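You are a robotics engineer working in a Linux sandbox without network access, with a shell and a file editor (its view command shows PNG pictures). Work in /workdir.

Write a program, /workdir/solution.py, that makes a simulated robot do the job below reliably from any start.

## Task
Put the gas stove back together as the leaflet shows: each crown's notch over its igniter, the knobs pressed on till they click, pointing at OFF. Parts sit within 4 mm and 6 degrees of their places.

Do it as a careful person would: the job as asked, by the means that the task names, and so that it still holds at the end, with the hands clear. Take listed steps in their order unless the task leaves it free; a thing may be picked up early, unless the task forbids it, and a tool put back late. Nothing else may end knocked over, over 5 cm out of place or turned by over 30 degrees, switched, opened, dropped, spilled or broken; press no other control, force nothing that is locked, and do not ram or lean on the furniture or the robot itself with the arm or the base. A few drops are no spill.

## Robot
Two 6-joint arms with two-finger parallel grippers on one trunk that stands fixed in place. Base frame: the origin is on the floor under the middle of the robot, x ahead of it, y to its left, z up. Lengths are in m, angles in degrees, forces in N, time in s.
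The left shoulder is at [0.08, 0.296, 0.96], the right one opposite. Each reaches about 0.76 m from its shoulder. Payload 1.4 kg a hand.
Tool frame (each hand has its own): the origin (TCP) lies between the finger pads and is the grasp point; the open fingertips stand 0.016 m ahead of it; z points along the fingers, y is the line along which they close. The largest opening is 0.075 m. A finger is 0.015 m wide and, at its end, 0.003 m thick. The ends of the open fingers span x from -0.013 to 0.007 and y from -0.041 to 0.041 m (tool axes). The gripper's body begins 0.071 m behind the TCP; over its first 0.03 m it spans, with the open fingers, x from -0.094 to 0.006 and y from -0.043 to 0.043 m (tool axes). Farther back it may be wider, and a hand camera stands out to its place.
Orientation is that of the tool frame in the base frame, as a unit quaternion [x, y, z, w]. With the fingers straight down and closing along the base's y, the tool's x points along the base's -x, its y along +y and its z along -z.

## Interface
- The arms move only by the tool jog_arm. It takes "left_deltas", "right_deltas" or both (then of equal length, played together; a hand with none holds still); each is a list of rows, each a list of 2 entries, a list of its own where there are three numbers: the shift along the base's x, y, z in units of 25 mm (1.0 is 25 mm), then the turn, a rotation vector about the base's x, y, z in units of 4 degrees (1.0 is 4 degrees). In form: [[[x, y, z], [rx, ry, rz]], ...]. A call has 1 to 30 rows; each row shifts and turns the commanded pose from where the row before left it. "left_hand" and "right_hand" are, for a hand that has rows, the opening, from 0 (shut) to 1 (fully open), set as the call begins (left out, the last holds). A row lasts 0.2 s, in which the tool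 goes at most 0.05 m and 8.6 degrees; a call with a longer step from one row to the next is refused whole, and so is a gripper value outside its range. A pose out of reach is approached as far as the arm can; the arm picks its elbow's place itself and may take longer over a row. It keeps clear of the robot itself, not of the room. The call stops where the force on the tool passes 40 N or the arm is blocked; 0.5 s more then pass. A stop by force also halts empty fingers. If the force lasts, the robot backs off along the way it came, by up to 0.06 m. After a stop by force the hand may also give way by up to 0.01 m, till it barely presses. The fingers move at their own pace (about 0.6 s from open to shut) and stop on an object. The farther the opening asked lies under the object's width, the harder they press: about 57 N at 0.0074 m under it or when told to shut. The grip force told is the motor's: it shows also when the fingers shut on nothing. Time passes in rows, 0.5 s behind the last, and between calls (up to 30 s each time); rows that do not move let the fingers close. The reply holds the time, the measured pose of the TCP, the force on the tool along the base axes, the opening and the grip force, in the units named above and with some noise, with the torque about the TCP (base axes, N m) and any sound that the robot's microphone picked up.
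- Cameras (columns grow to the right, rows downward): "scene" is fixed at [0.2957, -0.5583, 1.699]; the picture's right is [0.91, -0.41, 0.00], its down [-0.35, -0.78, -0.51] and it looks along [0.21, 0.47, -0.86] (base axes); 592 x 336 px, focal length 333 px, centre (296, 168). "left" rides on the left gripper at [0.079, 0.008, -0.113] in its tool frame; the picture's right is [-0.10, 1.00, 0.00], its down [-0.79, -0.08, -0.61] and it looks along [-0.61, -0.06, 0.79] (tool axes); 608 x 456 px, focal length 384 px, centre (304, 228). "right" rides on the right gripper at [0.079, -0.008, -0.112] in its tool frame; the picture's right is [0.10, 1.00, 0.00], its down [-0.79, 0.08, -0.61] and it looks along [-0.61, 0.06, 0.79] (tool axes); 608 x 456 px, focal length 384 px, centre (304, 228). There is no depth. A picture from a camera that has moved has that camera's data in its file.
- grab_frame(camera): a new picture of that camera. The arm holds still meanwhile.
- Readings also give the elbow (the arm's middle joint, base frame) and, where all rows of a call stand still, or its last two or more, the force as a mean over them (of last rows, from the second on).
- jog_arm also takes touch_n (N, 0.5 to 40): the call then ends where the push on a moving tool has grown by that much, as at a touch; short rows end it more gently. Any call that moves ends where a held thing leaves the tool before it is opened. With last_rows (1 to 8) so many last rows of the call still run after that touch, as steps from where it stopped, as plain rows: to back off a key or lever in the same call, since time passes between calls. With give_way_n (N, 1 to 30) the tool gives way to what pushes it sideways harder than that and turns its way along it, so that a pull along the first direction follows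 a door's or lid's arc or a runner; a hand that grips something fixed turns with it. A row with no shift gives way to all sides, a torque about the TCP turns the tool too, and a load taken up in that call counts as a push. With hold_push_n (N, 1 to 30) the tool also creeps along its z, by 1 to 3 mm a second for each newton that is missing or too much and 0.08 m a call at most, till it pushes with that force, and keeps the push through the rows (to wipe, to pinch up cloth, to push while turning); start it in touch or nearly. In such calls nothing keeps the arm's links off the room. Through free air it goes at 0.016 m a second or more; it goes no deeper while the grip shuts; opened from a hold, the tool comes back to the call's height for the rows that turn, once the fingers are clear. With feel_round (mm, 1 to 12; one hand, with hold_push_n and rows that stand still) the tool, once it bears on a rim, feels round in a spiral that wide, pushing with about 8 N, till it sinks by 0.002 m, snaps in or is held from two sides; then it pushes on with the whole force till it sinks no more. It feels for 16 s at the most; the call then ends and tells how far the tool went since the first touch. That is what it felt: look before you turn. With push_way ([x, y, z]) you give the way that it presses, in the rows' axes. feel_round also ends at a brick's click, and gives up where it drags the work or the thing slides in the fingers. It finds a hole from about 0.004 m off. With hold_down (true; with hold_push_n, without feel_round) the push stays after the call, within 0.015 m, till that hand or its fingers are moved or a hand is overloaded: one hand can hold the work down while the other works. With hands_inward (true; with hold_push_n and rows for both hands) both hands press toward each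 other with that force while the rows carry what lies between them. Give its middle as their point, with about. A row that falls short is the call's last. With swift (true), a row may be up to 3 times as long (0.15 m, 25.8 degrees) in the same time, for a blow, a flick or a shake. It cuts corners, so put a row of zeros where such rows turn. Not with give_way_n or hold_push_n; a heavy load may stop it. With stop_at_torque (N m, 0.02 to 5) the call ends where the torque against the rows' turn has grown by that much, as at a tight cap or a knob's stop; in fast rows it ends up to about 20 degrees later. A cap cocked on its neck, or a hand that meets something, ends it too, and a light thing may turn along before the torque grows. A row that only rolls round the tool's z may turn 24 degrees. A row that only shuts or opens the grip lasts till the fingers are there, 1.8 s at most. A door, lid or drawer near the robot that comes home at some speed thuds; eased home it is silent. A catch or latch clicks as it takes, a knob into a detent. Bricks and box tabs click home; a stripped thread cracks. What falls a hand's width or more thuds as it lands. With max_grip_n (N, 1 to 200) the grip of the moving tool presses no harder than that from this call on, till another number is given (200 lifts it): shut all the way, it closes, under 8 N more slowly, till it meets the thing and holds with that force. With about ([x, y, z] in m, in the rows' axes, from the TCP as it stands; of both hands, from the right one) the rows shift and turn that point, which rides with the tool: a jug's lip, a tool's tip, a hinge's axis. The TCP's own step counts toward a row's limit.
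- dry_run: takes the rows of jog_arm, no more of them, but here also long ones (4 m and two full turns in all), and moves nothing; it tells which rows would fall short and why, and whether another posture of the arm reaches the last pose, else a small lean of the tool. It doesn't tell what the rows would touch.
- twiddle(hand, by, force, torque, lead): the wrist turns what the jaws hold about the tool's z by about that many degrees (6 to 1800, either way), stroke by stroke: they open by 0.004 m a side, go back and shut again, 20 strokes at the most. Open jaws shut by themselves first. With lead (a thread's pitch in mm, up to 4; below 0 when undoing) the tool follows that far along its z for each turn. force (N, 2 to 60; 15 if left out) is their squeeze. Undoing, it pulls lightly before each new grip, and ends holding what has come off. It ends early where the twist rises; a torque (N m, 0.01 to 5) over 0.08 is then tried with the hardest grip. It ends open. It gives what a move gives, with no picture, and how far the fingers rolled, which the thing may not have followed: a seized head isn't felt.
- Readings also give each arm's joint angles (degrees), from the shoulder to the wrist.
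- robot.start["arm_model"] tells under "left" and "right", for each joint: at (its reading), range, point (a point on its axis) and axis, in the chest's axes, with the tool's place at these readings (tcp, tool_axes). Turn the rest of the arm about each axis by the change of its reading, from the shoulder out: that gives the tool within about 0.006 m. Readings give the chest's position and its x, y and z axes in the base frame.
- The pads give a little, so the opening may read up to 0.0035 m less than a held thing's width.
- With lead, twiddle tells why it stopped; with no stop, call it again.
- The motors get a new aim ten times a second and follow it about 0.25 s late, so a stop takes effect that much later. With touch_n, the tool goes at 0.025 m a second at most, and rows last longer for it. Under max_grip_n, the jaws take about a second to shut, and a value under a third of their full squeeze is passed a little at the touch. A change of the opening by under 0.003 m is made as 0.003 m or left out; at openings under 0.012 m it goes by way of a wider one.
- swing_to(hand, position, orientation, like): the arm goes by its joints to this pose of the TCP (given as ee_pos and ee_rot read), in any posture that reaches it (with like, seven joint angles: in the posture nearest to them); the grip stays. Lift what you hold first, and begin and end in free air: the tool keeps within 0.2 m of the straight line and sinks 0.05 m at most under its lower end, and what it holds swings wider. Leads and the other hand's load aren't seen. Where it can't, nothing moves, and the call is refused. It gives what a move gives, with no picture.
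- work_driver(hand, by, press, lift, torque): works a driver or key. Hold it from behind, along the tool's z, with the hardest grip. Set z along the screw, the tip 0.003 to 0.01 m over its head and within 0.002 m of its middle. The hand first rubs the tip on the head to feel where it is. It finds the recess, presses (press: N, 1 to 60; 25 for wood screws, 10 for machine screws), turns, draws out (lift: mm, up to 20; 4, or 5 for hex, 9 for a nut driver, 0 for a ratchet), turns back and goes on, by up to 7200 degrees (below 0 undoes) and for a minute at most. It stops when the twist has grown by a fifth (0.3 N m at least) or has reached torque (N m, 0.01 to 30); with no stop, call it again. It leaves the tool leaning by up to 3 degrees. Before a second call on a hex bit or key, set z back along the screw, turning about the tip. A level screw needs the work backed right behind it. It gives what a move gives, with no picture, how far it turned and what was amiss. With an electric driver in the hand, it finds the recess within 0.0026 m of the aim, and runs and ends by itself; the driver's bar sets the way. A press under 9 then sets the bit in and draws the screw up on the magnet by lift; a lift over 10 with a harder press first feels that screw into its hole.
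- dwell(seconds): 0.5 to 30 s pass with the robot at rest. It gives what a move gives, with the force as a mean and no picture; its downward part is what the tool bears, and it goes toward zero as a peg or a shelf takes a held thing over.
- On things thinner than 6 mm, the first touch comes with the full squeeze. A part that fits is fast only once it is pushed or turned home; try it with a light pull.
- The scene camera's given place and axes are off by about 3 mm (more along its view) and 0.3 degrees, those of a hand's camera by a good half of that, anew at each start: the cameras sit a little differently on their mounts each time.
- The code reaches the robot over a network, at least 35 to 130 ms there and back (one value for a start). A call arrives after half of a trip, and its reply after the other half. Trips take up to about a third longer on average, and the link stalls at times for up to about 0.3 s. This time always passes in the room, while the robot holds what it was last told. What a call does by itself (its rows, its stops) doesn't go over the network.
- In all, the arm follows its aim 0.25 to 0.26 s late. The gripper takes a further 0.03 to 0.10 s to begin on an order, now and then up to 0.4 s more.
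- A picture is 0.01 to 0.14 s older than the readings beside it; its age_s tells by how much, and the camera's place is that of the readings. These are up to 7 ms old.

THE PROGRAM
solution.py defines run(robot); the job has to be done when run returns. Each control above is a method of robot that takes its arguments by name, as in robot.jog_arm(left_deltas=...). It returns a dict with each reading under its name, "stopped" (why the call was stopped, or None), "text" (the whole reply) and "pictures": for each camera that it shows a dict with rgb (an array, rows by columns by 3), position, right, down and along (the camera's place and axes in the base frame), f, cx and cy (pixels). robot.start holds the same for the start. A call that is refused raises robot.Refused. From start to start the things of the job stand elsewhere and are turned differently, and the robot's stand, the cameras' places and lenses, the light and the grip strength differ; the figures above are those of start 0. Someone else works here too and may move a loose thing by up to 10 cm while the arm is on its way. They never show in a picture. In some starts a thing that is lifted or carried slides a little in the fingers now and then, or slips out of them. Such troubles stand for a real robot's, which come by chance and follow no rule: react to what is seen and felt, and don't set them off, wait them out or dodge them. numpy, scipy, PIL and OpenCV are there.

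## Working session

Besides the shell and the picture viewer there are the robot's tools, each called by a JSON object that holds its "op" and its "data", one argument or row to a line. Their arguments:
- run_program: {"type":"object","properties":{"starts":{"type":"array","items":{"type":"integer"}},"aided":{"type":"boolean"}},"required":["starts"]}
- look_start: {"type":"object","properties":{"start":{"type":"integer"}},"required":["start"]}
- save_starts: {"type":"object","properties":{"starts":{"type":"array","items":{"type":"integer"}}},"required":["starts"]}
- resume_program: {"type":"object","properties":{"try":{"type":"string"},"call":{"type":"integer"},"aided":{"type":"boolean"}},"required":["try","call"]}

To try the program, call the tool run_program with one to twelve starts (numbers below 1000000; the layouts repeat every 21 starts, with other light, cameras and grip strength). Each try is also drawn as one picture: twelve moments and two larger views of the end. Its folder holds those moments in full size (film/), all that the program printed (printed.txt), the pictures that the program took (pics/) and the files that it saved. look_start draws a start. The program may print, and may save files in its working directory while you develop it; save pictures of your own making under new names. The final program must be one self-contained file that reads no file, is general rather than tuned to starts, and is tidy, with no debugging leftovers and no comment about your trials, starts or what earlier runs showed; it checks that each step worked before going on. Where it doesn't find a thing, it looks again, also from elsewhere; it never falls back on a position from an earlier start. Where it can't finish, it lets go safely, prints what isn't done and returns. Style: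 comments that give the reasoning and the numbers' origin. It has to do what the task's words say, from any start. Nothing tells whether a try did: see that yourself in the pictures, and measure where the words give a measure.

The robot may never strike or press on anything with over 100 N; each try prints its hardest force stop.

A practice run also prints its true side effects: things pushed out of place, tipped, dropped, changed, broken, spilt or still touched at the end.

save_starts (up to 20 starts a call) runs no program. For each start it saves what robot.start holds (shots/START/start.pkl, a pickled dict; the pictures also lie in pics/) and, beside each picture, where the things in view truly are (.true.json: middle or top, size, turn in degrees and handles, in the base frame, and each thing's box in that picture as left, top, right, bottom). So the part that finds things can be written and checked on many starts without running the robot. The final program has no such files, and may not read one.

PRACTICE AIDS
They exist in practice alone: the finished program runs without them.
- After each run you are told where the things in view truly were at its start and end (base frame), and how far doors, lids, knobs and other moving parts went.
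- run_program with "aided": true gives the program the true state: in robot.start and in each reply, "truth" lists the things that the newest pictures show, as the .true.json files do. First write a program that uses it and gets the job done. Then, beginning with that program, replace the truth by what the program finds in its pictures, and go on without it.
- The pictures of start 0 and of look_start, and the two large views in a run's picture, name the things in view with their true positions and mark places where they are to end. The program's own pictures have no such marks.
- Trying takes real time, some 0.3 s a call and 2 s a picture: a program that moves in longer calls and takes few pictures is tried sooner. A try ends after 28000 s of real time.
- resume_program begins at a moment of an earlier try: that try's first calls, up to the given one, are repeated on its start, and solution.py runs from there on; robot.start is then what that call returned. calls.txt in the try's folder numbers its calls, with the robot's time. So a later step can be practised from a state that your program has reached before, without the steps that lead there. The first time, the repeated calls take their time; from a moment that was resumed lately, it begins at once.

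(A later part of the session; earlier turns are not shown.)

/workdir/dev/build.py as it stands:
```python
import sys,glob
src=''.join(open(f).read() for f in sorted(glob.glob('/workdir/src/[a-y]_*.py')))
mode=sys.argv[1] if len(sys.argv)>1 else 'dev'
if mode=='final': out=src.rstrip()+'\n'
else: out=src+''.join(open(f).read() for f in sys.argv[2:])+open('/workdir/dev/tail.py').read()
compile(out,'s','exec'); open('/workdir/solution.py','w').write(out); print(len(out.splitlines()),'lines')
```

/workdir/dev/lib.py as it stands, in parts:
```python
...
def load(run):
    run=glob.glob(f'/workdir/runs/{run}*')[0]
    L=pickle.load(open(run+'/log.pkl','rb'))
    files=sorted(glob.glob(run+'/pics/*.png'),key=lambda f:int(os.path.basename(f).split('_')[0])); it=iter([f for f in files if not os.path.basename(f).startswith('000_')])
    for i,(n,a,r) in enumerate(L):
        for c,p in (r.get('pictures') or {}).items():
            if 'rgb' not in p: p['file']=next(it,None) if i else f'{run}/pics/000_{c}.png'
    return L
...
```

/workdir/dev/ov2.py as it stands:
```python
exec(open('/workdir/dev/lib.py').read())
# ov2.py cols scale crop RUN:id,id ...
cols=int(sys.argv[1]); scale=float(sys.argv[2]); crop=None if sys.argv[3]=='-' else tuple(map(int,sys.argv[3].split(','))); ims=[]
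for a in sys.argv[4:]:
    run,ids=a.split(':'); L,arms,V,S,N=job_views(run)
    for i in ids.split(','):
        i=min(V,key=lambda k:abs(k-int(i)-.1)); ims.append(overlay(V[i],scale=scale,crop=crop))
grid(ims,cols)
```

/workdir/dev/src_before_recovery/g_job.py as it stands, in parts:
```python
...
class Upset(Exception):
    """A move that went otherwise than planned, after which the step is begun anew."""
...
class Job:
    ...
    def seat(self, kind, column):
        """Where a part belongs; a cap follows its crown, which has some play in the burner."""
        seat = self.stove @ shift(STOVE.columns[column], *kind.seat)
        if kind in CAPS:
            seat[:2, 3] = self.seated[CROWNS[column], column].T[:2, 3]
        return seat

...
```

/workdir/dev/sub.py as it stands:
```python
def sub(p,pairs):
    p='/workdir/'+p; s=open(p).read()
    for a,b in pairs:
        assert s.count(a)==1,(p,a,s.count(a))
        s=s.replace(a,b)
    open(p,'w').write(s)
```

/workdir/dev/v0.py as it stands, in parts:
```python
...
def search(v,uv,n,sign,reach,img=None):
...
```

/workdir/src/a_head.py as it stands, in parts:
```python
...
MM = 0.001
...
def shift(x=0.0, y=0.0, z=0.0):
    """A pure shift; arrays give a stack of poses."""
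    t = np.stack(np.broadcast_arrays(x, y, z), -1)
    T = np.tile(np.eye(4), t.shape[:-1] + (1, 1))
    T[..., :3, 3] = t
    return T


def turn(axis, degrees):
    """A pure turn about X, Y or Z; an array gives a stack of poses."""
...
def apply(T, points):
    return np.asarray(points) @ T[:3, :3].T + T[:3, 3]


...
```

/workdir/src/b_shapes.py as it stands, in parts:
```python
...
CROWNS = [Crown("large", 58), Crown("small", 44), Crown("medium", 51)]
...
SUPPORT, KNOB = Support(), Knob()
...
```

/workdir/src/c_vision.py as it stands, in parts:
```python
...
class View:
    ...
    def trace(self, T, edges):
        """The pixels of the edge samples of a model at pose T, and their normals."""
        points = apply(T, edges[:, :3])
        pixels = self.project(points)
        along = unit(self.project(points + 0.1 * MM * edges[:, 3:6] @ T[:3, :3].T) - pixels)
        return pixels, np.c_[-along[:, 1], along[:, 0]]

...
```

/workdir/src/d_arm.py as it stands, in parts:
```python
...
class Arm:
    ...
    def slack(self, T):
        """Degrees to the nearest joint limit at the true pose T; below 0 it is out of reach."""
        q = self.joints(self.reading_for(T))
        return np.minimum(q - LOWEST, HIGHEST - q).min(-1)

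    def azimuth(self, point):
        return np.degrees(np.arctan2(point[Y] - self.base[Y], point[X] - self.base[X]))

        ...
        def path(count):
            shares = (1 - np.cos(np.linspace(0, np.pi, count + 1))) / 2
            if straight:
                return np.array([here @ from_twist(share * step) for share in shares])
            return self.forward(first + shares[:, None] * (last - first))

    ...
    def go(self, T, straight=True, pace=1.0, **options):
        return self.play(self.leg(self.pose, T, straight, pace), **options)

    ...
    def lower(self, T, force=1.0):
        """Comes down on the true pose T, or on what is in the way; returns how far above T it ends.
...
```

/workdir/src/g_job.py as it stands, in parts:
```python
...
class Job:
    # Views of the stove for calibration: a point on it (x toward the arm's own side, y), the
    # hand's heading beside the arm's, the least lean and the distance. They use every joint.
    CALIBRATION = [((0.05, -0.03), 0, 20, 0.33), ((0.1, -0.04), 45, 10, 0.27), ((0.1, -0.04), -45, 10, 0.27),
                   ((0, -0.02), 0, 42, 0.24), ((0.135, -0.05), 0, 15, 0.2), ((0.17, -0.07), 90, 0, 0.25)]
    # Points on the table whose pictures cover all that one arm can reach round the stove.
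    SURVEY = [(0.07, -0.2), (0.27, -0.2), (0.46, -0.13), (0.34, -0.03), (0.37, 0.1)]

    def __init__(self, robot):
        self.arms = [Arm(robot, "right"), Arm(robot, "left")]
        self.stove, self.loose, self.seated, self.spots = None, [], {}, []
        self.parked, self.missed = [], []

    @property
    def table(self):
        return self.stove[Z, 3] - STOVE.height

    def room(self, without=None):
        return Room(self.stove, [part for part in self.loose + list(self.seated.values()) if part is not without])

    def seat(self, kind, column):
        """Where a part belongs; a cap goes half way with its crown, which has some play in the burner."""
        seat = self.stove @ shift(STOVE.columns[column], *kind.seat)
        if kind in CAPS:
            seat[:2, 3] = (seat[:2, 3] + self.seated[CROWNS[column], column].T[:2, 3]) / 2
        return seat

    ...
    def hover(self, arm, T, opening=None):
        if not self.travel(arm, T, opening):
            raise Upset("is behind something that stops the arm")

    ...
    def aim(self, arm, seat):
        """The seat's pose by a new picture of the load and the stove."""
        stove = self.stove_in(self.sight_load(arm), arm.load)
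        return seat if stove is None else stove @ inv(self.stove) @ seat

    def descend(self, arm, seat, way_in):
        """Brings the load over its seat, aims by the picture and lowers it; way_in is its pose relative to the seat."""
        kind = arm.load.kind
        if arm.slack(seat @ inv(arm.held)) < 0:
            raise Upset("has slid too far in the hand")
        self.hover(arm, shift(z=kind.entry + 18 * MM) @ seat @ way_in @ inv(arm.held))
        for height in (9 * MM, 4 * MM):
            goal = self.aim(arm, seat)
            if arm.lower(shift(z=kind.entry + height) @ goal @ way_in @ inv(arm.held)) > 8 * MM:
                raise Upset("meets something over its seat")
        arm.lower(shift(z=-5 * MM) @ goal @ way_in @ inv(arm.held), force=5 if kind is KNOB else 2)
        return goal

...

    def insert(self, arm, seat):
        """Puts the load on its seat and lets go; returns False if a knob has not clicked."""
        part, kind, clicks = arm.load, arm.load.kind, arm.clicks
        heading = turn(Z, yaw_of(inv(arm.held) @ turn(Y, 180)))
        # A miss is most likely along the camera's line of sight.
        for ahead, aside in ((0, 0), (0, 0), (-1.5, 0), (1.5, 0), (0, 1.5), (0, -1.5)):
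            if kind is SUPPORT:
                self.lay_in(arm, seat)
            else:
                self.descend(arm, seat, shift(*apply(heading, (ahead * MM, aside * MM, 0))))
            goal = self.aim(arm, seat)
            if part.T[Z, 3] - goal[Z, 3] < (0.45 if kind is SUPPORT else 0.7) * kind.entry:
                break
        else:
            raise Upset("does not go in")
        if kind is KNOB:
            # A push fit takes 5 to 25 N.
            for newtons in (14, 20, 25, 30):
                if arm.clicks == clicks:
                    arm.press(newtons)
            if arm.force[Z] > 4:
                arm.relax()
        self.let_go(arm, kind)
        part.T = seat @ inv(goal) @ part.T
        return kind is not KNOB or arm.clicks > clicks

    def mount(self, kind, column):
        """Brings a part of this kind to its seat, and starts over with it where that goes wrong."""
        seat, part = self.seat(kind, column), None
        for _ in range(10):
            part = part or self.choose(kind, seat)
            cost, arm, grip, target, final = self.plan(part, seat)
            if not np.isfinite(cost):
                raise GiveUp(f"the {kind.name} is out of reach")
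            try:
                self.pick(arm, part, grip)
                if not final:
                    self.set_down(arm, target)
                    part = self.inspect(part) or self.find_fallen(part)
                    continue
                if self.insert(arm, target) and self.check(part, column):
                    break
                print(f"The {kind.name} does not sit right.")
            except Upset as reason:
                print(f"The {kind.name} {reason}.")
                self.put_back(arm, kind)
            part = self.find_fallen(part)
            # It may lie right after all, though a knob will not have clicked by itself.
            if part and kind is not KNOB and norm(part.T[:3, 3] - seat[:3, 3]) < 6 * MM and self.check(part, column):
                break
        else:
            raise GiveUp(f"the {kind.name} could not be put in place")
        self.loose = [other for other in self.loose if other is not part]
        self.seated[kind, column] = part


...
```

```bash
cd /workdir; python3 - <<'E'
exec(open('dev/sub.py').read())
s=open('src/g_job.py').read()
a=s.index('    def descend(self'); b=s.index('        if kind is KNOB:\n            # A push fit')
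s=s[:a]+'''    def insert(self, arm, seat):
        """Brings the load over its seat, aims by the picture, lowers it in and lets go.

        Returns False if a knob has not clicked.
        """
        part, kind, clicks = arm.load, arm.load.kind, arm.clicks
        outward = turn(Z, arm.azimuth(seat[:3, 3]))
        for nudge in self.NUDGES:
            if arm.slack(seat @ inv(arm.held)) < 0:
                raise Upset("has slid too far in the hand")
            nudge = shift(*apply(outward, (*nudge, 0)))
            self.hover(arm, shift(z=kind.entry + 18 * MM) @ seat @ inv(arm.held))
            for height in (9 * MM, 4 * MM):
                goal = self.aim(arm, seat)
                if arm.lower(shift(z=kind.entry + height) @ nudge @ goal @ inv(arm.held)) > 8 * MM:
                    raise Upset("meets something over its seat")
            arm.lower(shift(z=-5 * MM) @ nudge @ goal @ inv(arm.held), force=5 if kind is KNOB else 2)
            goal = self.aim(arm, seat)
            if part.T[Z, 3] - goal[Z, 3] < 0.7 * kind.entry:
                break
        else:
            raise Upset("does not go in")
'''+s[b:]
open('src/g_job.py','w').write(s)
sub('src/g_job.py',[
('''(0.34, -0.03), (0.37, 0.1)]
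''','''(0.34, -0.03), (0.37, 0.1)]
    # Where the tries at a seat aim, outward from the shoulder and sideways. The seats have 1 to 2 mm
    # of play and the hand jitters by about 1 mm, so the same aim is worth a second try. It lies short,
    # as a part that lands on the brim slides outward under the push, and so falls in.
    NUDGES = np.array([(-1.2, 0), (-1.2, 0), (-2.4, 0), (-1.2, 1.2), (-1.2, -1.2), (0, 0), (-1.2, 0)]) * MM
'''),
("a cap goes half way with its crown, which","a cap follows its crown, which"),
("(seat[:2, 3] + self.seated[CROWNS[column], column].T[:2, 3]) / 2","self.seated[CROWNS[column], column].T[:2, 3]"),
("for _ in range(10):\n            part = part or","for _ in range(7):\n            part = part or"),
])
E
cat > dev/sum.py <<'E'
import sys,glob,re,os
# one line for each run: tries at each seat, and everything unusual
for d in sorted(sum((glob.glob(f'/workdir/runs/{a}*') for a in sys.argv[1:]),[])):
    if not os.path.exists(d+'/trace.txt'): continue
    out=[]; notes=[]; aims=0
    for l in open(d+'/trace.txt'):
        if '== mount' in l: out.append(l.split()[-2][:2]+l.split()[-1]+':')
        elif 'insert q' in l: aims=0
        elif 'aim:' in l: aims+=1
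        elif 'set down' in l: out[-1]+='>'
        elif '] check' in l:
            out[-1]+=str(aims//3)+('' if ' True' in l else 'X')
            if ' True' not in l: notes.append(l.strip()[:110])
        elif re.search(r'\] fallen|!!|put back|refit False',l): notes.append(l.strip()[:120])
    print(os.path.basename(d),' '.join(out))
    for n in notes[:14]: print('     ',n)
E
python3 dev/build.py dev dev/trace.py
```

```text
1587 lines
```

{"op": "run_program", "data": {
  "starts": [10,0,8,3]
}}

```text
start 10: the program ran to its end; ended at 1787 s after 1028 calls; force stops 0; side effects: none; picture: runs/017_start10/film.png
truly, at the start (base frame, m): gas stove middle [0.665, -0.059, 0.776], turned -86.0 degrees; large burner crown middle [0.467, 0.104, 0.751], turned -72.0 degrees; large burner cap middle [0.466, -0.052, 0.746], turned -114.0 degrees; square pan support middle [0.759, 0.266, 0.762], turned 160.0 degrees; small burner crown middle [0.468, -0.406, 0.751], turned -138.0 degrees; small burner cap middle [0.538, -0.505, 0.746], turned -171.0 degrees; square pan support middle [0.457, 0.251, 0.762], turned -15.0 degrees; medium burner crown middle [0.431, -0.314, 0.751], turned 10.0 degrees; medium burner cap middle [0.478, -0.205, 0.746], turned 81.0 degrees; square pan support middle [0.668, -0.458, 0.762], turned 61.0 degrees; control knob middle [0.39, 0.119, 0.751], turned 175.0 degrees; control knob middle [0.439, -0.14, 0.751], turned -8.0 degrees; control knob middle [0.511, 0.441, 0.751], turned 41.0 degrees
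truly, at the end (base frame, m): gas stove middle [0.665, -0.059, 0.776], turned -86.0 degrees; large burner cap middle [0.676, 0.079, 0.816], turned -86.0 degrees; square pan support middle [0.686, -0.059, 0.814], turned 94.0 degrees; small burner crown middle [0.688, -0.056, 0.805], turned -86.0 degrees; small burner cap middle [0.687, -0.055, 0.816], turned -128.0 degrees; square pan support middle [0.678, 0.076, 0.814], turned 4.0 degrees; medium burner crown middle [0.697, -0.192, 0.805], turned -86.0 degrees; medium burner cap middle [0.697, -0.191, 0.816], turned 68.0 degrees; square pan support middle [0.696, -0.192, 0.814], turned 94.0 degrees; control knob middle [0.577, -0.066, 0.812], turned -85.0 degrees; control knob middle [0.567, 0.069, 0.812], turned -86.0 degrees; control knob middle [0.586, -0.2, 0.812], turned -85.0 degrees
The large cap slipped out.
The knob does not sit right.
The knob does not sit right.

start 0: the program ran to its end; ended at 1607 s after 904 calls; force stops 0; side effects: none; picture: runs/017_start0/film.png
truly, at the start (base frame, m): gas stove middle [0.606, -0.025, 0.776], turned -89.0 degrees; large burner crown middle [0.409, -0.073, 0.751], turned 120.0 degrees; large burner cap middle [0.351, -0.289, 0.746], turned -155.0 degrees; square pan support middle [0.567, 0.274, 0.762], turned -107.0 degrees; small burner crown middle [0.497, -0.438, 0.751], turned -48.0 degrees; small burner cap middle [0.558, -0.338, 0.746], turned -106.0 degrees; square pan support middle [0.399, 0.328, 0.762], turned 168.0 degrees; medium burner crown middle [0.443, -0.288, 0.751], turned 15.0 degrees; medium burner cap middle [0.612, -0.417, 0.746], turned 108.0 degrees; square pan support middle [0.776, -0.377, 0.762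], turned 156.0 degrees; control knob middle [0.388, 0.04, 0.751], turned -122.0 degrees; control knob middle [0.366, -0.175, 0.751], turned 142.0 degrees; control knob middle [0.526, 0.456, 0.751], turned -103.0 degrees
truly, at the end (base frame, m): gas stove middle [0.607, -0.025, 0.776], turned -89.0 degrees; large burner cap middle [0.629, 0.112, 0.816], turned -108.0 degrees; square pan support middle [0.626, 0.112, 0.814], turned -89.0 degrees; small burner crown middle [0.629, -0.023, 0.805], turned -89.0 degrees; small burner cap middle [0.628, -0.023, 0.816], turned -72.0 degrees; square pan support middle [0.63, -0.161, 0.814], turned 91.0 degrees; medium burner crown middle [0.629, -0.159, 0.805], turned -90.0 degrees; medium burner cap middle [0.628, -0.16, 0.816], turned 128.0 degrees; square pan support middle [0.628, -0.026, 0.814], turned -179.0 degrees; control knob middle [0.516, 0.109, 0.812], turned -89.0 degrees; control knob middle [0.518, -0.026, 0.812], turned -89.0 degrees; control knob middle [0.52, -0.161, 0.812], turned -89.0 degrees
The pan support could not be reached.
The pan support could not be reached.

start 8: the program ran to its end; ended at 2146 s after 1304 calls; force stops 1, the hardest at 40 N; side effects: none; picture: runs/017_start8/film.png
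truly, at the start (base frame, m): gas stove middle [0.656, -0.064, 0.776], turned -90.0 degrees; large burner crown middle [0.42, 0.053, 0.751], turned -119.0 degrees; large burner cap middle [0.459, -0.125, 0.746], turned -20.0 degrees; square pan support middle [0.676, 0.29, 0.762], turned 54.0 degrees; small burner crown middle [0.511, -0.525, 0.751], turned -108.0 degrees; small burner cap middle [0.454, -0.445, 0.746], turned 63.0 degrees; square pan support middle [0.497, 0.249, 0.762], turned 67.0 degrees; medium burner crown middle [0.506, -0.321, 0.751], turned -108.0 degrees; medium burner cap middle [0.451, -0.216, 0.746], turned -90.0 degrees; square pan support middle [0.65, -0.516, 0.762], turned -157.0 degrees; control knob middle [0.424, 0.138, 0.751], turned 94.0 degrees; control knob middle [0.431, -0.359, 0.751], turned 87.0 degrees; control knob middle [0.526, 0.367, 0.751], turned 3.0 degrees
truly, at the end (base frame, m): gas stove middle [0.656, -0.064, 0.776], turned -90.0 degrees; large burner crown middle [0.677, 0.072, 0.805], turned -91.0 degrees; large burner cap middle [0.677, 0.072, 0.816], turned 7.0 degrees; square pan support middle [0.677, -0.065, 0.814], turned 0.0 degrees; small burner cap middle [0.677, -0.063, 0.816], turned 134.0 degrees; square pan support middle [0.677, 0.072, 0.814], turned 90.0 degrees; medium burner cap middle [0.676, -0.199, 0.816], turned -87.0 degrees; square pan support middle [0.677, -0.199, 0.814], turned -180.0 degrees; control knob middle [0.568, -0.199, 0.812], turned -90.0 degrees; control knob middle [0.567, -0.064, 0.812], turned -89.0 degrees; control knob middle [0.567, 0.071, 0.812], turned -90.0 degrees
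The knob does not sit right.
The knob does not sit right.
The knob does not sit right.
The knob does not sit right.
The knob does not sit right.
The knob does not sit right.
Not done: the knob could not be put in place

start 3: the program ran to its end; ended at 1385 s after 804 calls; force stops 0; side effects: none; picture: runs/017_start3/film.png
truly, at the start (base frame, m): gas stove middle [0.601, -0.025, 0.776], turned -82.0 degrees; large burner crown middle [0.377, 0.067, 0.751], turned 117.0 degrees; large burner cap middle [0.412, -0.299, 0.746], turned -86.0 degrees; square pan support middle [0.617, 0.403, 0.762], turned -67.0 degrees; small burner crown middle [0.55, -0.386, 0.751], turned -104.0 degrees; small burner cap middle [0.41, -0.479, 0.746], turned -121.0 degrees; square pan support middle [0.449, 0.368, 0.762], turned 120.0 degrees; medium burner crown middle [0.539, -0.296, 0.751], turned 103.0 degrees; medium burner cap middle [0.382, -0.101, 0.746], turned 126.0 degrees; square pan support middle [0.685, -0.39, 0.762], turned 134.0 degrees; control knob middle [0.519, 0.248, 0.751], turned 106.0 degrees; control knob middle [0.395, -0.183, 0.751], turned -129.0 degrees; control knob middle [0.506, 0.481, 0.751], turned -94.0 degrees
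truly, at the end (base frame, m): gas stove middle [0.601, -0.025, 0.776], turned -82.0 degrees; large burner cap middle [0.603, 0.114, 0.816], turned -29.0 degrees; square pan support middle [0.603, 0.112, 0.814], turned -82.0 degrees; square pan support middle [0.622, -0.023, 0.814], turned 98.0 degrees; square pan support middle [0.64, -0.156, 0.814], turned -172.0 degrees; control knob middle [0.513, -0.037, 0.812], turned -82.0 degrees; control knob middle [0.495, 0.097, 0.812], turned -82.0 degrees
```

```bash
cd /workdir; python3 dev/sum.py 017; for s in 8 10; do echo == $s; awk '/== mount knob/{c++} c>=1' runs/017_start$s/trace.txt | grep -E "mount|press|relax|heard|check|!!|pick |insert" | cut -c1-130 | head -60; done
```

```text
017_start0 cr0:>1 cr2:1 cr1:1 ca0:1 ca2:1 ca1:1 su0:1 su2:1 su1:>2 kn0:1 kn2:>1 kn1:>1
      [460] put back False
      [468] fallen pan support (393.3 329.0 754.3 | 1.0 -0.5 77.5) -> (390.4 326.7 745.8 | 0.0 0.0 77.4)
      [486] put back False
      [494] fallen pan support (393.5 329.0 754.2 | 1.1 -0.5 77.6) -> (390.9 326.7 745.8 | 0.0 0.0 77.4)
017_start10 cr0:1 cr2:1 cr1:1 ca0:1 ca2:1 ca1:1 su0:6 su2:1 su1:>1 kn0:1 kn2:>1 kn1:1X1X1
      [223]   !! stop stopped in row 6 (left hand): the held thing left the tool; the comman
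      [223] put back False
      [229] fallen large cap (476.8 -59.2 825.5 | -1.9 -1.1 0.1) -> (461.7 -66.1 744.2 | 0.0 0.0 5.1)
      [271]   refit False 0.45 (0.0 -0.0 0.0 | -0.0 -0.0 -0.0)
      [724]   refit False 0.31 (0.0 0.0 0.0 | 0.0 -0.0 0.0)
      [865]   refit False 0.45 (-0.0 0.0 0.0 | -0.0 -0.0 -0.0)
      [868]   refit False 0.35 (0.0 0.0 0.0 | 0.0 0.0 0.0)
      [872]   refit False 0.28 (-0.0 -0.0 0.0 | -0.0 -0.0 0.0)
      [902]   refit False 0.68 (0.0 -0.0 0.0 | -0.0 -0.0 -0.0)
      [904] check knob False (1.5 -0.4 3.9 | 1.5 0.4 0.1) aimed (1.5 -0.4 3.9 | 1.5 0.4 0.1)
      [908] fallen knob (576.4 -65.4 808.4 | 1.5 -0.8 -85.4) -> (579.2 -66.4 804.5 | -0.4 -0.4 -86.2)
      [966] check knob False (-1.9 0.1 0.8 | 1.1 0.5 0.4) aimed (-1.9 0.1 0.8 | 1.1 0.5 0.4)
      [970] fallen knob (576.7 -62.0 805.3 | 1.2 -0.4 -85.1) -> (577.8 -63.2 805.1 | 0.9 0.2 -85.0)
017_start3 cr0:>1 cr2:>1 cr1:1 ca0:>1 ca2:1 ca1:1 su0:1 su2:1 su1:1 kn0:1 kn2:1 kn1:>1
017_start8 cr0:1 cr2:1 cr1:1 ca0:1 ca2:2 ca1:4 su0:4 su2:1 su1:>3 kn0:1 kn2:>1 kn1:>1X1X1X1X1X1X
      [330]   refit False 0.24 (0.0 -0.0 0.0 | -0.0 -0.0 0.0)
      [337]   refit False 0.52 (0.0 0.0 0.0 | 0.0 0.0 -0.0)
      [378]   refit False 0.39 (-0.0 0.0 0.0 | -0.0 -0.0 0.0)
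      [646]   !! stop stopped in row 1 (right hand): the force on the tool passed its limit
      [882]   !! reach
      [978] check knob False (0.3 -0.1 0.2 | 0.8 0.0 0.7) aimed (0.3 -0.1 0.2 | 0.8 0.0 0.7)
      [982] fallen knob (560.2 -81.3 806.0 | 0.6 -0.6 -90.7) -> (563.8 -79.0 806.7 | 0.9 0.4 -90.3)
      [1038] check knob False (-0.1 1.7 1.0 | 1.3 -0.0 0.2) aimed (-0.1 1.7 1.0 | 1.3 -0.0 0.2)
      [1042] fallen knob (562.1 -80.9 806.8 | 1.0 -1.1 -91.1) -> (562.7 -77.4 806.1 | 0.1 0.2 -89.2)
      [1097] check knob False (0.4 2.0 0.2 | 1.2 0.4 0.5) aimed (0.4 2.0 0.2 | 1.2 0.4 0.5)
      [1101] fallen knob (562.4 -81.4 806.0 | 1.3 -0.6 -90.9) -> (564.2 -78.9 806.9 | 1.1 0.0 -90.8)
      [1160]   !! reach
      [1167] check knob False (0.2 1.2 0.5 | 0.8 -0.0 0.6) aimed (0.2 1.2 0.5 | 0.8 -0.0 0.6)
      [1171] fallen knob (561.6 -81.2 806.2 | 0.6 -0.6 -90.8) -> (562.5 -77.4 805.6 | 0.5 -0.2 -90.7)
== 8
[735] == mount knob 0
[740] pick left lean 30 (530.5 352.2 745.5 | 0.0 0.0 -0.1) clarity 2.01 q [  1.  55.  71.  53. -30. -89.]
[758] insert q [-28.  55.  59.  38. -13. -24.]
[785]   press 14 F [-2.5  0.7 13.7] (1.1 0.3 -3.7 | 0.3 -1.1 -0.2)
[786]   heard snap F [-6.8  2.6 20.1]
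[786]   press 20 F [-6.8  2.6 20.1] (-0.5 0.3 -2.2 | 0.4 -0.1 -0.1)
[787]   press 1 F [-3.9  2.   6.5] (-0.1 -0.0 1.9 | -0.1 0.4 -0.1)
[790]   relaxed F [ 0.   0.6 -1.3]
[795] check knob True (0.7 0.7 -1.1 | 0.1 -0.3 -0.6) aimed (-2.3 2.0 -1.2 | 1.0 -0.2 -0.5)
[795] == mount knob 2
[797] pick left lean 0 (421.1 125.7 745.5 | 0.0 0.0 91.2) clarity 2.68 q [-23.  49.  83.  47.  -0. -24.]
[831] pick right lean 20 (416.5 40.1 745.5 | 0.0 0.0 -12.5) clarity 2.04 q [ 43.  53.  76.  35. -11. -33.]
[850] insert q [10. 50. 67. 44.  4. 10.]
[875]   press 14 F [ 0.4 -0.3 14.5] (1.3 -0.2 -4.2 | 0.1 -0.9 0.0)
[876]   heard snap F [-3.6 -0.8 20.6]
[876]   press 20 F [-3.6 -0.8 20.6] (-0.6 0.4 -3.0 | -0.1 0.1 0.1)
[877]   press 1 F [-8.8 -1.9  5.1] (-0.5 0.0 3.5 | 0.0 0.2 0.0)
[880]   relaxed F [2.7 1.  0. ]
[882]   !! reach
[885] check knob True (-0.0 0.5 -0.8 | 0.1 0.3 0.1) aimed (-2.1 -1.1 -0.0 | 0.1 0.5 0.4)
[885] == mount knob 1
[887] pick right lean 0 (409.9 -371.4 745.5 | 0.0 0.0 86.4) clarity 2.11 q [-11.  42.  97.  41.  -0.  -7.]
[920] pick right lean 25 (440.2 -328.0 745.5 | 0.0 0.0 -9.8) clarity 2.70 q [ -9.  37. 104.  38. -25. -89.]
[937] insert q [25. 57. 55. 46. 11. 24.]
[964]   press 14 F [-2.1  0.  12.8] (0.4 0.2 -4.8 | 0.3 -1.4 0.4)
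[965]   heard snap F [-6.3 -2.9 21.2]
[965]   press 20 F [-6.3 -2.9 21.2] (-0.5 0.2 -3.2 | -0.2 -0.1 0.3)
[966]   press 1 F [-6.7 -2.8  5.4] (0.3 -0.9 3.6 | -0.1 0.5 -0.0)
[969]   relaxed F [2.3 0.2 0.2]
[978] check knob False (0.3 -0.1 0.2 | 0.8 0.0 0.7) aimed (0.3 -0.1 0.2 | 0.8 0.0 0.7)
[982] pick right lean 30 (563.8 -79.0 806.7 | 0.9 0.4 -90.3) clarity 1.48 q [26. 51. 66. 34. 12. 23.]
[998] insert q [26. 52. 65. 37. 13. 24.]
[999]   heard pop F [2.2 1.  0.4]
[1023]   press 14 F [-1.6 -0.3 15. ] (1.1 0.1 -8.1 | 0.0 -1.1 0.3)
[1024]   press 20 F [-6.  -1.8 20.2] (-0.2 0.4 -1.6 | -0.1 -0.2 0.1)
[1025]   heard snap F [-9.7 -3.8 24.8]
[1025]   press 25 F [-9.7 -3.8 24.8] (-0.2 0.1 -2.7 | -0.0 -0.1 0.1)
[1026]   press 1 F [-8.8 -3.4  5.6] (-0.4 -1.1 4.8 | 0.0 0.3 -0.1)
[1029]   relaxed F [-1.9 -1.4  0.1]
[1038] check knob False (-0.1 1.7 1.0 | 1.3 -0.0 0.2) aimed (-0.1 1.7 1.0 | 1.3 -0.0 0.2)
[1042] pick right lean 30 (562.7 -77.4 806.1 | 0.1 0.2 -89.2) clarity 0.95 q [26. 52. 66. 35. 12. 22.]
[1060] insert q [26. 52. 65. 37. 13. 24.]
[1061]   heard pop F [1.6 0.3 2. ]
[1083]   press 14 F [-5.3 -1.2 14.4] (0.7 0.5 -6.9 | 0.1 -1.3 0.3)
[1084]   heard snap F [-7.1 -2.3 19.7]
[1084]   press 20 F [-7.1 -2.3 19.7] (-0.4 -0.0 -2.7 | -0.3 -0.1 0.3)
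[1085]   press 1 F [-4.4 -2.5  5.5] (-0.2 -0.9 3.8 | 0.0 0.4 -0.1)
[1088]   relaxed F [1.7 3.2 1.9]
[1097] check knob False (0.4 2.0 0.2 | 1.2 0.4 0.5) aimed (0.4 2.0 0.2 | 1.2 0.4 0.5)
[1101] pick right lean 30 (564.2 -78.9 806.9 | 1.1 0.0 -90.8) clarity 1.43 q [26. 51. 67. 34. 13. 24.]
[1120] insert q [26. 52. 66. 36. 13. 24.]
[1121]   heard pop F [0.7 0.  0.6]
[1152]   press 14 F [-3.  -1.1 14.1] (1.1 0.7 -4.6 | 0.2 -0.8 0.3)
[1153]   press 20 F [-6.7 -1.9 20.2] (0.0 0.5 -2.0 | -0.1 -0.1 0.1)
[1154]   heard snap F [-10.6  -3.8  25.7]
[1154]   press 25 F [-10.6  -3.8  25.7] (-0.7 0.1 -2.6 | -0.1 -0.2 0.1)
[1155]   press 1 F [-6.  -3.2  5.7] (-0.2 -1.2 5.0 | 0.0 0.3 -0.0)
[1158]   relaxed F [-1.2 -0.7  0.7]
[1160]   !! reach
[1167] check knob False (0.2 1.2 0.5 | 0.8 -0.0 0.6) aimed (0.2 1.2 0.5 | 0.8 -0.0 0.6)
== 10
[700] == mount knob 0
[702] pick right lean 50 (437.5 -138.4 744.2 | 0.0 0.0 -7.5) clarity 3.06 q [  9.  37. 116.   9. -47. -66.]
[716] insert q [42. 59. 61. 17. 27. 26.]
[738]   heard snap F [-0.4  0.   5.3]
[747] check knob True (-0.7 -0.3 -0.2 | 0.2 -0.3 -0.5) aimed (5.4 1.5 2.8 | 0.1 0.1 -0.5)
[747] == mount knob 2
[751] pick left lean 0 (505.7 443.4 744.2 | 0.0 0.0 41.1) clarity 2.08 q [13. 60. 63. 57.  0. 62.]
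[784] pick right lean 30 (449.6 78.9 744.2 | 0.0 0.0 -16.8) clarity 2.11 q [ 42.  56.  71.  26. -15. -28.]
[803] insert q [12. 48. 73. 30.  4.  6.]
[831]   press 14 F [-5.3 -0.6 14.3] (0.8 0.6 -3.0 | 0.1 -0.7 0.1)
[832]   heard snap F [-9.6 -1.4 19.5]
[832]   press 20 F [-9.6 -1.4 19.5] (-0.6 -0.1 -2.0 | -0.0 -0.2 0.1)
[833]   press 1 F [-4.2 -0.3  5.2] (0.2 0.1 2.3 | -0.1 0.3 -0.0)
[836]   relaxed F [-1.2 -0.8  0.2]
[841] check knob True (-0.2 0.0 0.1 | 0.4 -0.0 0.3) aimed (-0.9 -0.4 0.4 | 0.5 0.1 0.4)
[841] == mount knob 1
[846] pick left lean 50 (386.3 118.7 744.2 | 0.0 0.0 176.5) clarity 1.99 q [-13.  34. 121.  15.  49.  76.]
[865] insert q [-42.  65.  50.  26. -34. -34.]
[891]   heard snap F [-7.4  2.7 13.2]
[891]   press 14 F [-7.4  2.7 13.2] (-1.1 -1.0 -6.8 | 1.5 -1.7 0.2)
[892]   press 1 F [-4.9  1.1  7.2] (0.6 0.4 1.7 | -0.3 0.3 0.1)
[895]   relaxed F [-3.5  3.7 -0.9]
[904] check knob False (1.5 -0.4 3.9 | 1.5 0.4 0.1) aimed (1.5 -0.4 3.9 | 1.5 0.4 0.1)
[908] pick right lean 35 (579.2 -66.4 804.5 | -0.4 -0.4 -86.2) clarity 0.42 q [27. 52. 67. 28. 13. 19.]
[924] insert q [27. 52. 68. 28. 12. 18.]
[925]   heard pop F [-2.7 -1.2 -0.4]
[952]   press 14 F [-5.5 -1.1 13.3] (0.5 0.8 -2.8 | -0.0 -1.1 0.1)
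[953]   heard snap F [-8.9 -2.8 21. ]
[953]   press 20 F [-8.9 -2.8 21. ] (-0.7 0.2 -2.1 | -0.3 -0.1 0.1)
[954]   press 1 F [-7.3 -2.5  6.8] (0.1 -0.5 2.4 | 0.0 0.1 0.0)
[957]   relaxed F [0.3 0.6 0.5]
[966] check knob False (-1.9 0.1 0.8 | 1.1 0.5 0.4) aimed (-1.9 0.1 0.8 | 1.1 0.5 0.4)
[970] pick right lean 35 (577.8 -63.2 805.1 | 0.9 0.2 -85.0) clarity 1.25 q [27. 51. 69. 26. 12. 18.]
[986] insert q [27. 52. 66. 29. 12. 18.]
[987]   heard pop F [ 7.4  3.3 -0.2]
[1017]   press 14 F [-6.4 -1.  14.3] (1.2 -0.2 -5.8 | -0.0 -0.9 0.1)
[1018]   heard snap F [-13.1  -4.6  20.7]
[1018]   press 20 F [-13.1  -4.6  20.7] (-0.9 0.3 -2.5 | -0.5 -0.0 -0.0)
[1019]   press 1 F [-3.8 -1.8  6.3] (0.2 -0.3 2.9 | 0.4 0.4 -0.0)
[1022]   relaxed F [2.  0.8 0.6]
[1027] check knob True (-0.1 -0.4 0.4 | 0.3 0.1 0.3) aimed (-0.1 0.0 0.5 | 0.3 -0.1 0.0)
```

View /workdir/runs/017_start3/film.png

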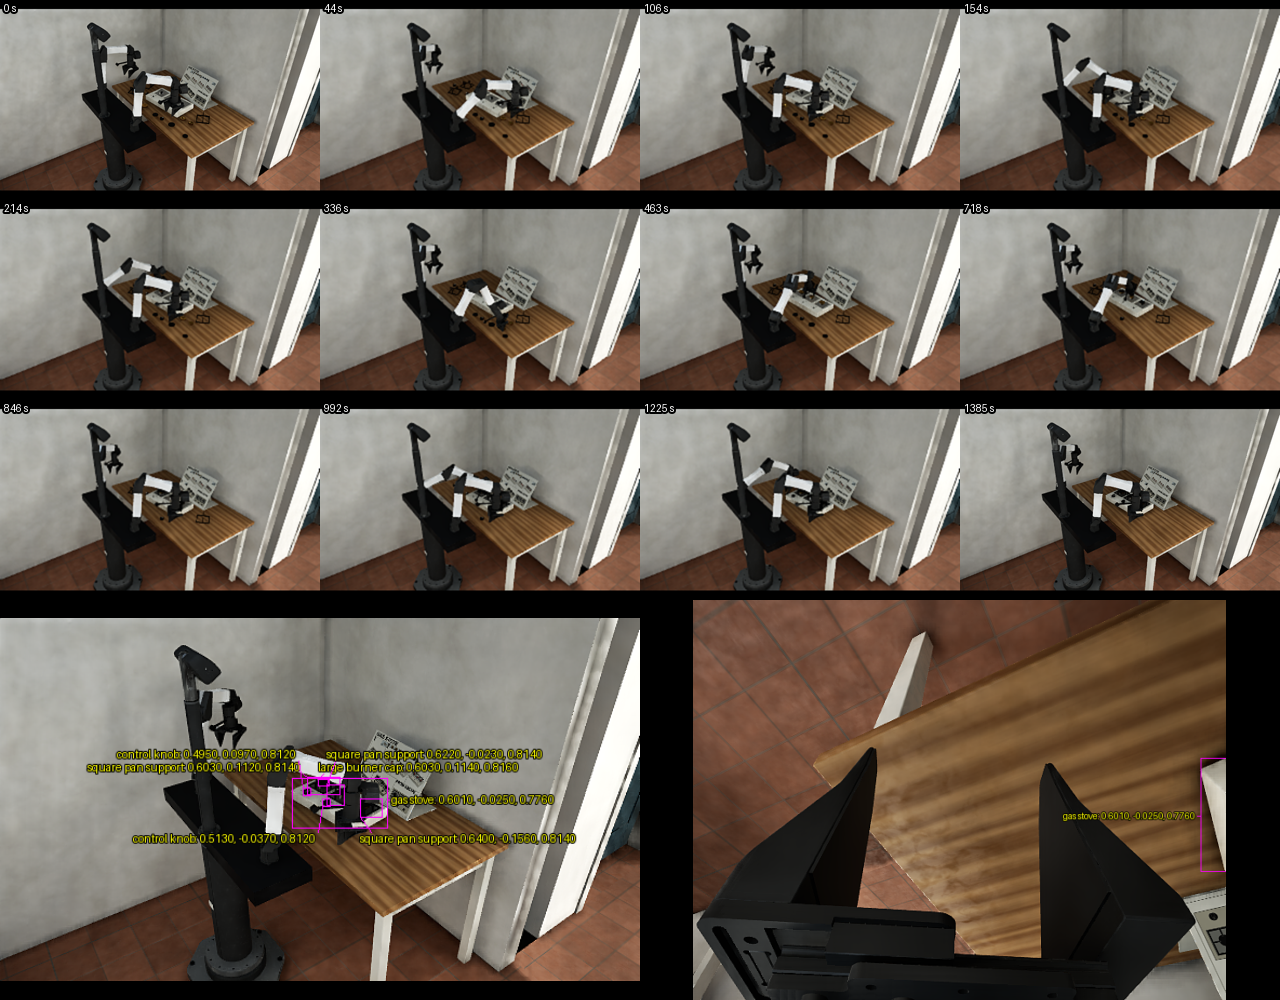

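```bash
cd /workdir; grep -E "^\[(9[5-7][0-9])\]" runs/017_start8/trace.txt | grep -E "stove|refit" | cut -c1-110; echo; grep -E "^\[(8[6-9][0-9]|90[0-4]|96[0-6])\]" runs/017_start10/trace.txt | grep -E "stove|refit|aim" | cut -c1-110; python3 dev/ov2.py 3 0.7 - 017_start8:974,976,978 017_start10:900,902,868
```

```text
[963]   refit True 0.91 (0.2 -0.3 0.1 | -0.3 -0.1 -0.1)
[963]   stove 0.84 19 None
[974]   stove 0.95 21 None
[976]   stove 1.00 24 None
[978]   stove 0.69 13 None

[865]   refit True 0.59 (-0.2 0.3 -0.2 | -0.5 -0.0 -0.0)
[865]   refit False 0.45 (-0.0 0.0 0.0 | -0.0 -0.0 -0.0)
[868]   refit True 0.50 (-0.1 0.1 -0.4 | 0.1 0.4 -0.0)
[868]   refit False 0.35 (0.0 0.0 0.0 | 0.0 0.0 0.0)
[868]   stove 0.94 36 (1.0 -1.6 2.5 | 0.0 -0.1 0.4)
[868]   aim: part off (4.5 1.0 32.0 | 0.9 -0.2 -0.7)
[872]   refit True 0.56 (0.7 0.7 0.4 | 0.8 -0.4 -0.4)
[872]   refit False 0.28 (-0.0 -0.0 0.0 | -0.0 -0.0 0.0)
[872]   stove 1.00 28 None
[872]   aim: part off (-1.9 -1.5 22.1 | -0.5 -1.0 0.1)
[890]   refit True 0.65 (-0.0 0.4 0.0 | -0.1 0.2 -0.1)
[890]   stove 0.58 19 None
[890]   aim: part off (1.2 0.4 6.4 | 0.1 -0.3 -0.1)
[900]   stove 0.83 29 None
[902]   stove 0.80 44 (0.6 -0.3 0.6 | 0.3 -0.0 0.1)
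[902]   refit False 0.68 (0.0 -0.0 0.0 | -0.0 -0.0 -0.0)
[904]   stove 0.42 24 None
[904] check knob False (1.5 -0.4 3.9 | 1.5 0.4 0.1) aimed (1.5 -0.4 3.9 | 1.5 0.4 0.1)
[962]   stove 1.00 28 None
[964]   stove 0.96 27 None
[966]   stove 0.78 23 None
[966] check knob False (-1.9 0.1 0.8 | 1.1 0.5 0.4) aimed (-1.9 0.1 0.8 | 1.1 0.5 0.4)
```

View /workdir/dev/s.png

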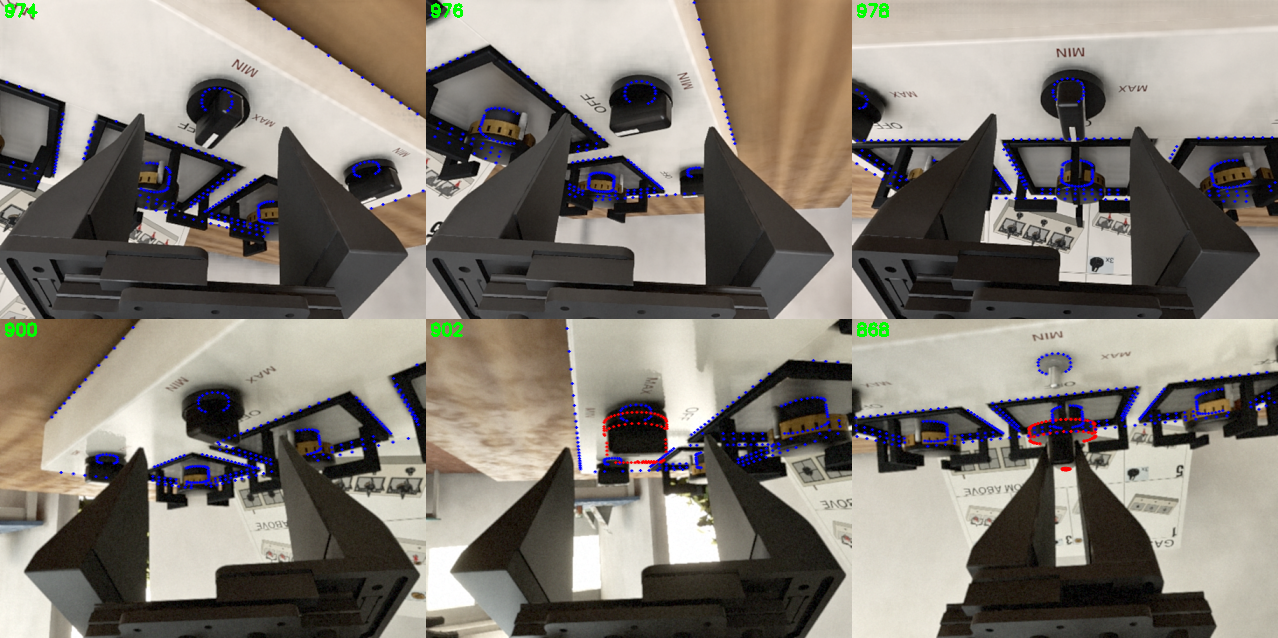

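```bash
cd /workdir; ls; ls src dev runs | head -150; wc -l src/*.py
```

```text
dev
pics
runs
shots
solution.py
src
start0
dev:
G.pkl
ba0.py
body.py
build.py
crop.py
fing.py
fits.pkl
kin.py
lay.png
lay.py
lib.py
ov.py
ov.txt
ov0.png
ov18.png
ov2.py
ov9.png
p1.py
p1a.txt
p1b.txt
p2.py
p3.py
rect.npy
s.png
s2.png
sCap.png
sCrown.png
sKnob.png
sSupport.png
sh2.py
sheet.py
show.py
src_before_recovery
steps.py
stiff.py
sub.py
sum.py
t1.py
t2.py
t3.py
t4.py
t5.py
t6.py
t7.py
tail.py
trace.py
u1.py
u10.py
u11.py
u12.py
u13.py
u14.py
u15.py
u16.py
u17.py
u18.py
u19.py
u19b.py
u2.py
u20.py
u3.py
u4.py
u5.py
u6.py
u7.py
u8.py
u9.py
v0.py
v1.py
v2.py
x1.py
x1d.py
x2.py
x3.py
x4.py
xlib.py

runs:
002_start1
004_start0
005_start0
006_start0
006_start1
006_start8
007_start0
007_start1
007_start8
008_start0
008_start1
008_start8
009_start11
009_start14
009_start17
009_start2
009_start3
009_start5
010_start17
010_start4
011_start18
012_start18
013_start17
013_start4
013_start6
013_start9
014_start10
014_start12
014_start6
014_start7
015_start7
016_start0
016_start10
016_start6
016_start7
017_start0
017_start10
017_start3
017_start8

src:
a_head.py
b_shapes.py
c_vision.py
d_arm.py
e_world.py
f_plan.py
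g_job.py
   90 src/a_head.py
  290 src/b_shapes.py
  289 src/c_vision.py
  216 src/d_arm.py
   50 src/e_world.py
  149 src/f_plan.py
  425 src/g_job.py
 1509 total
```

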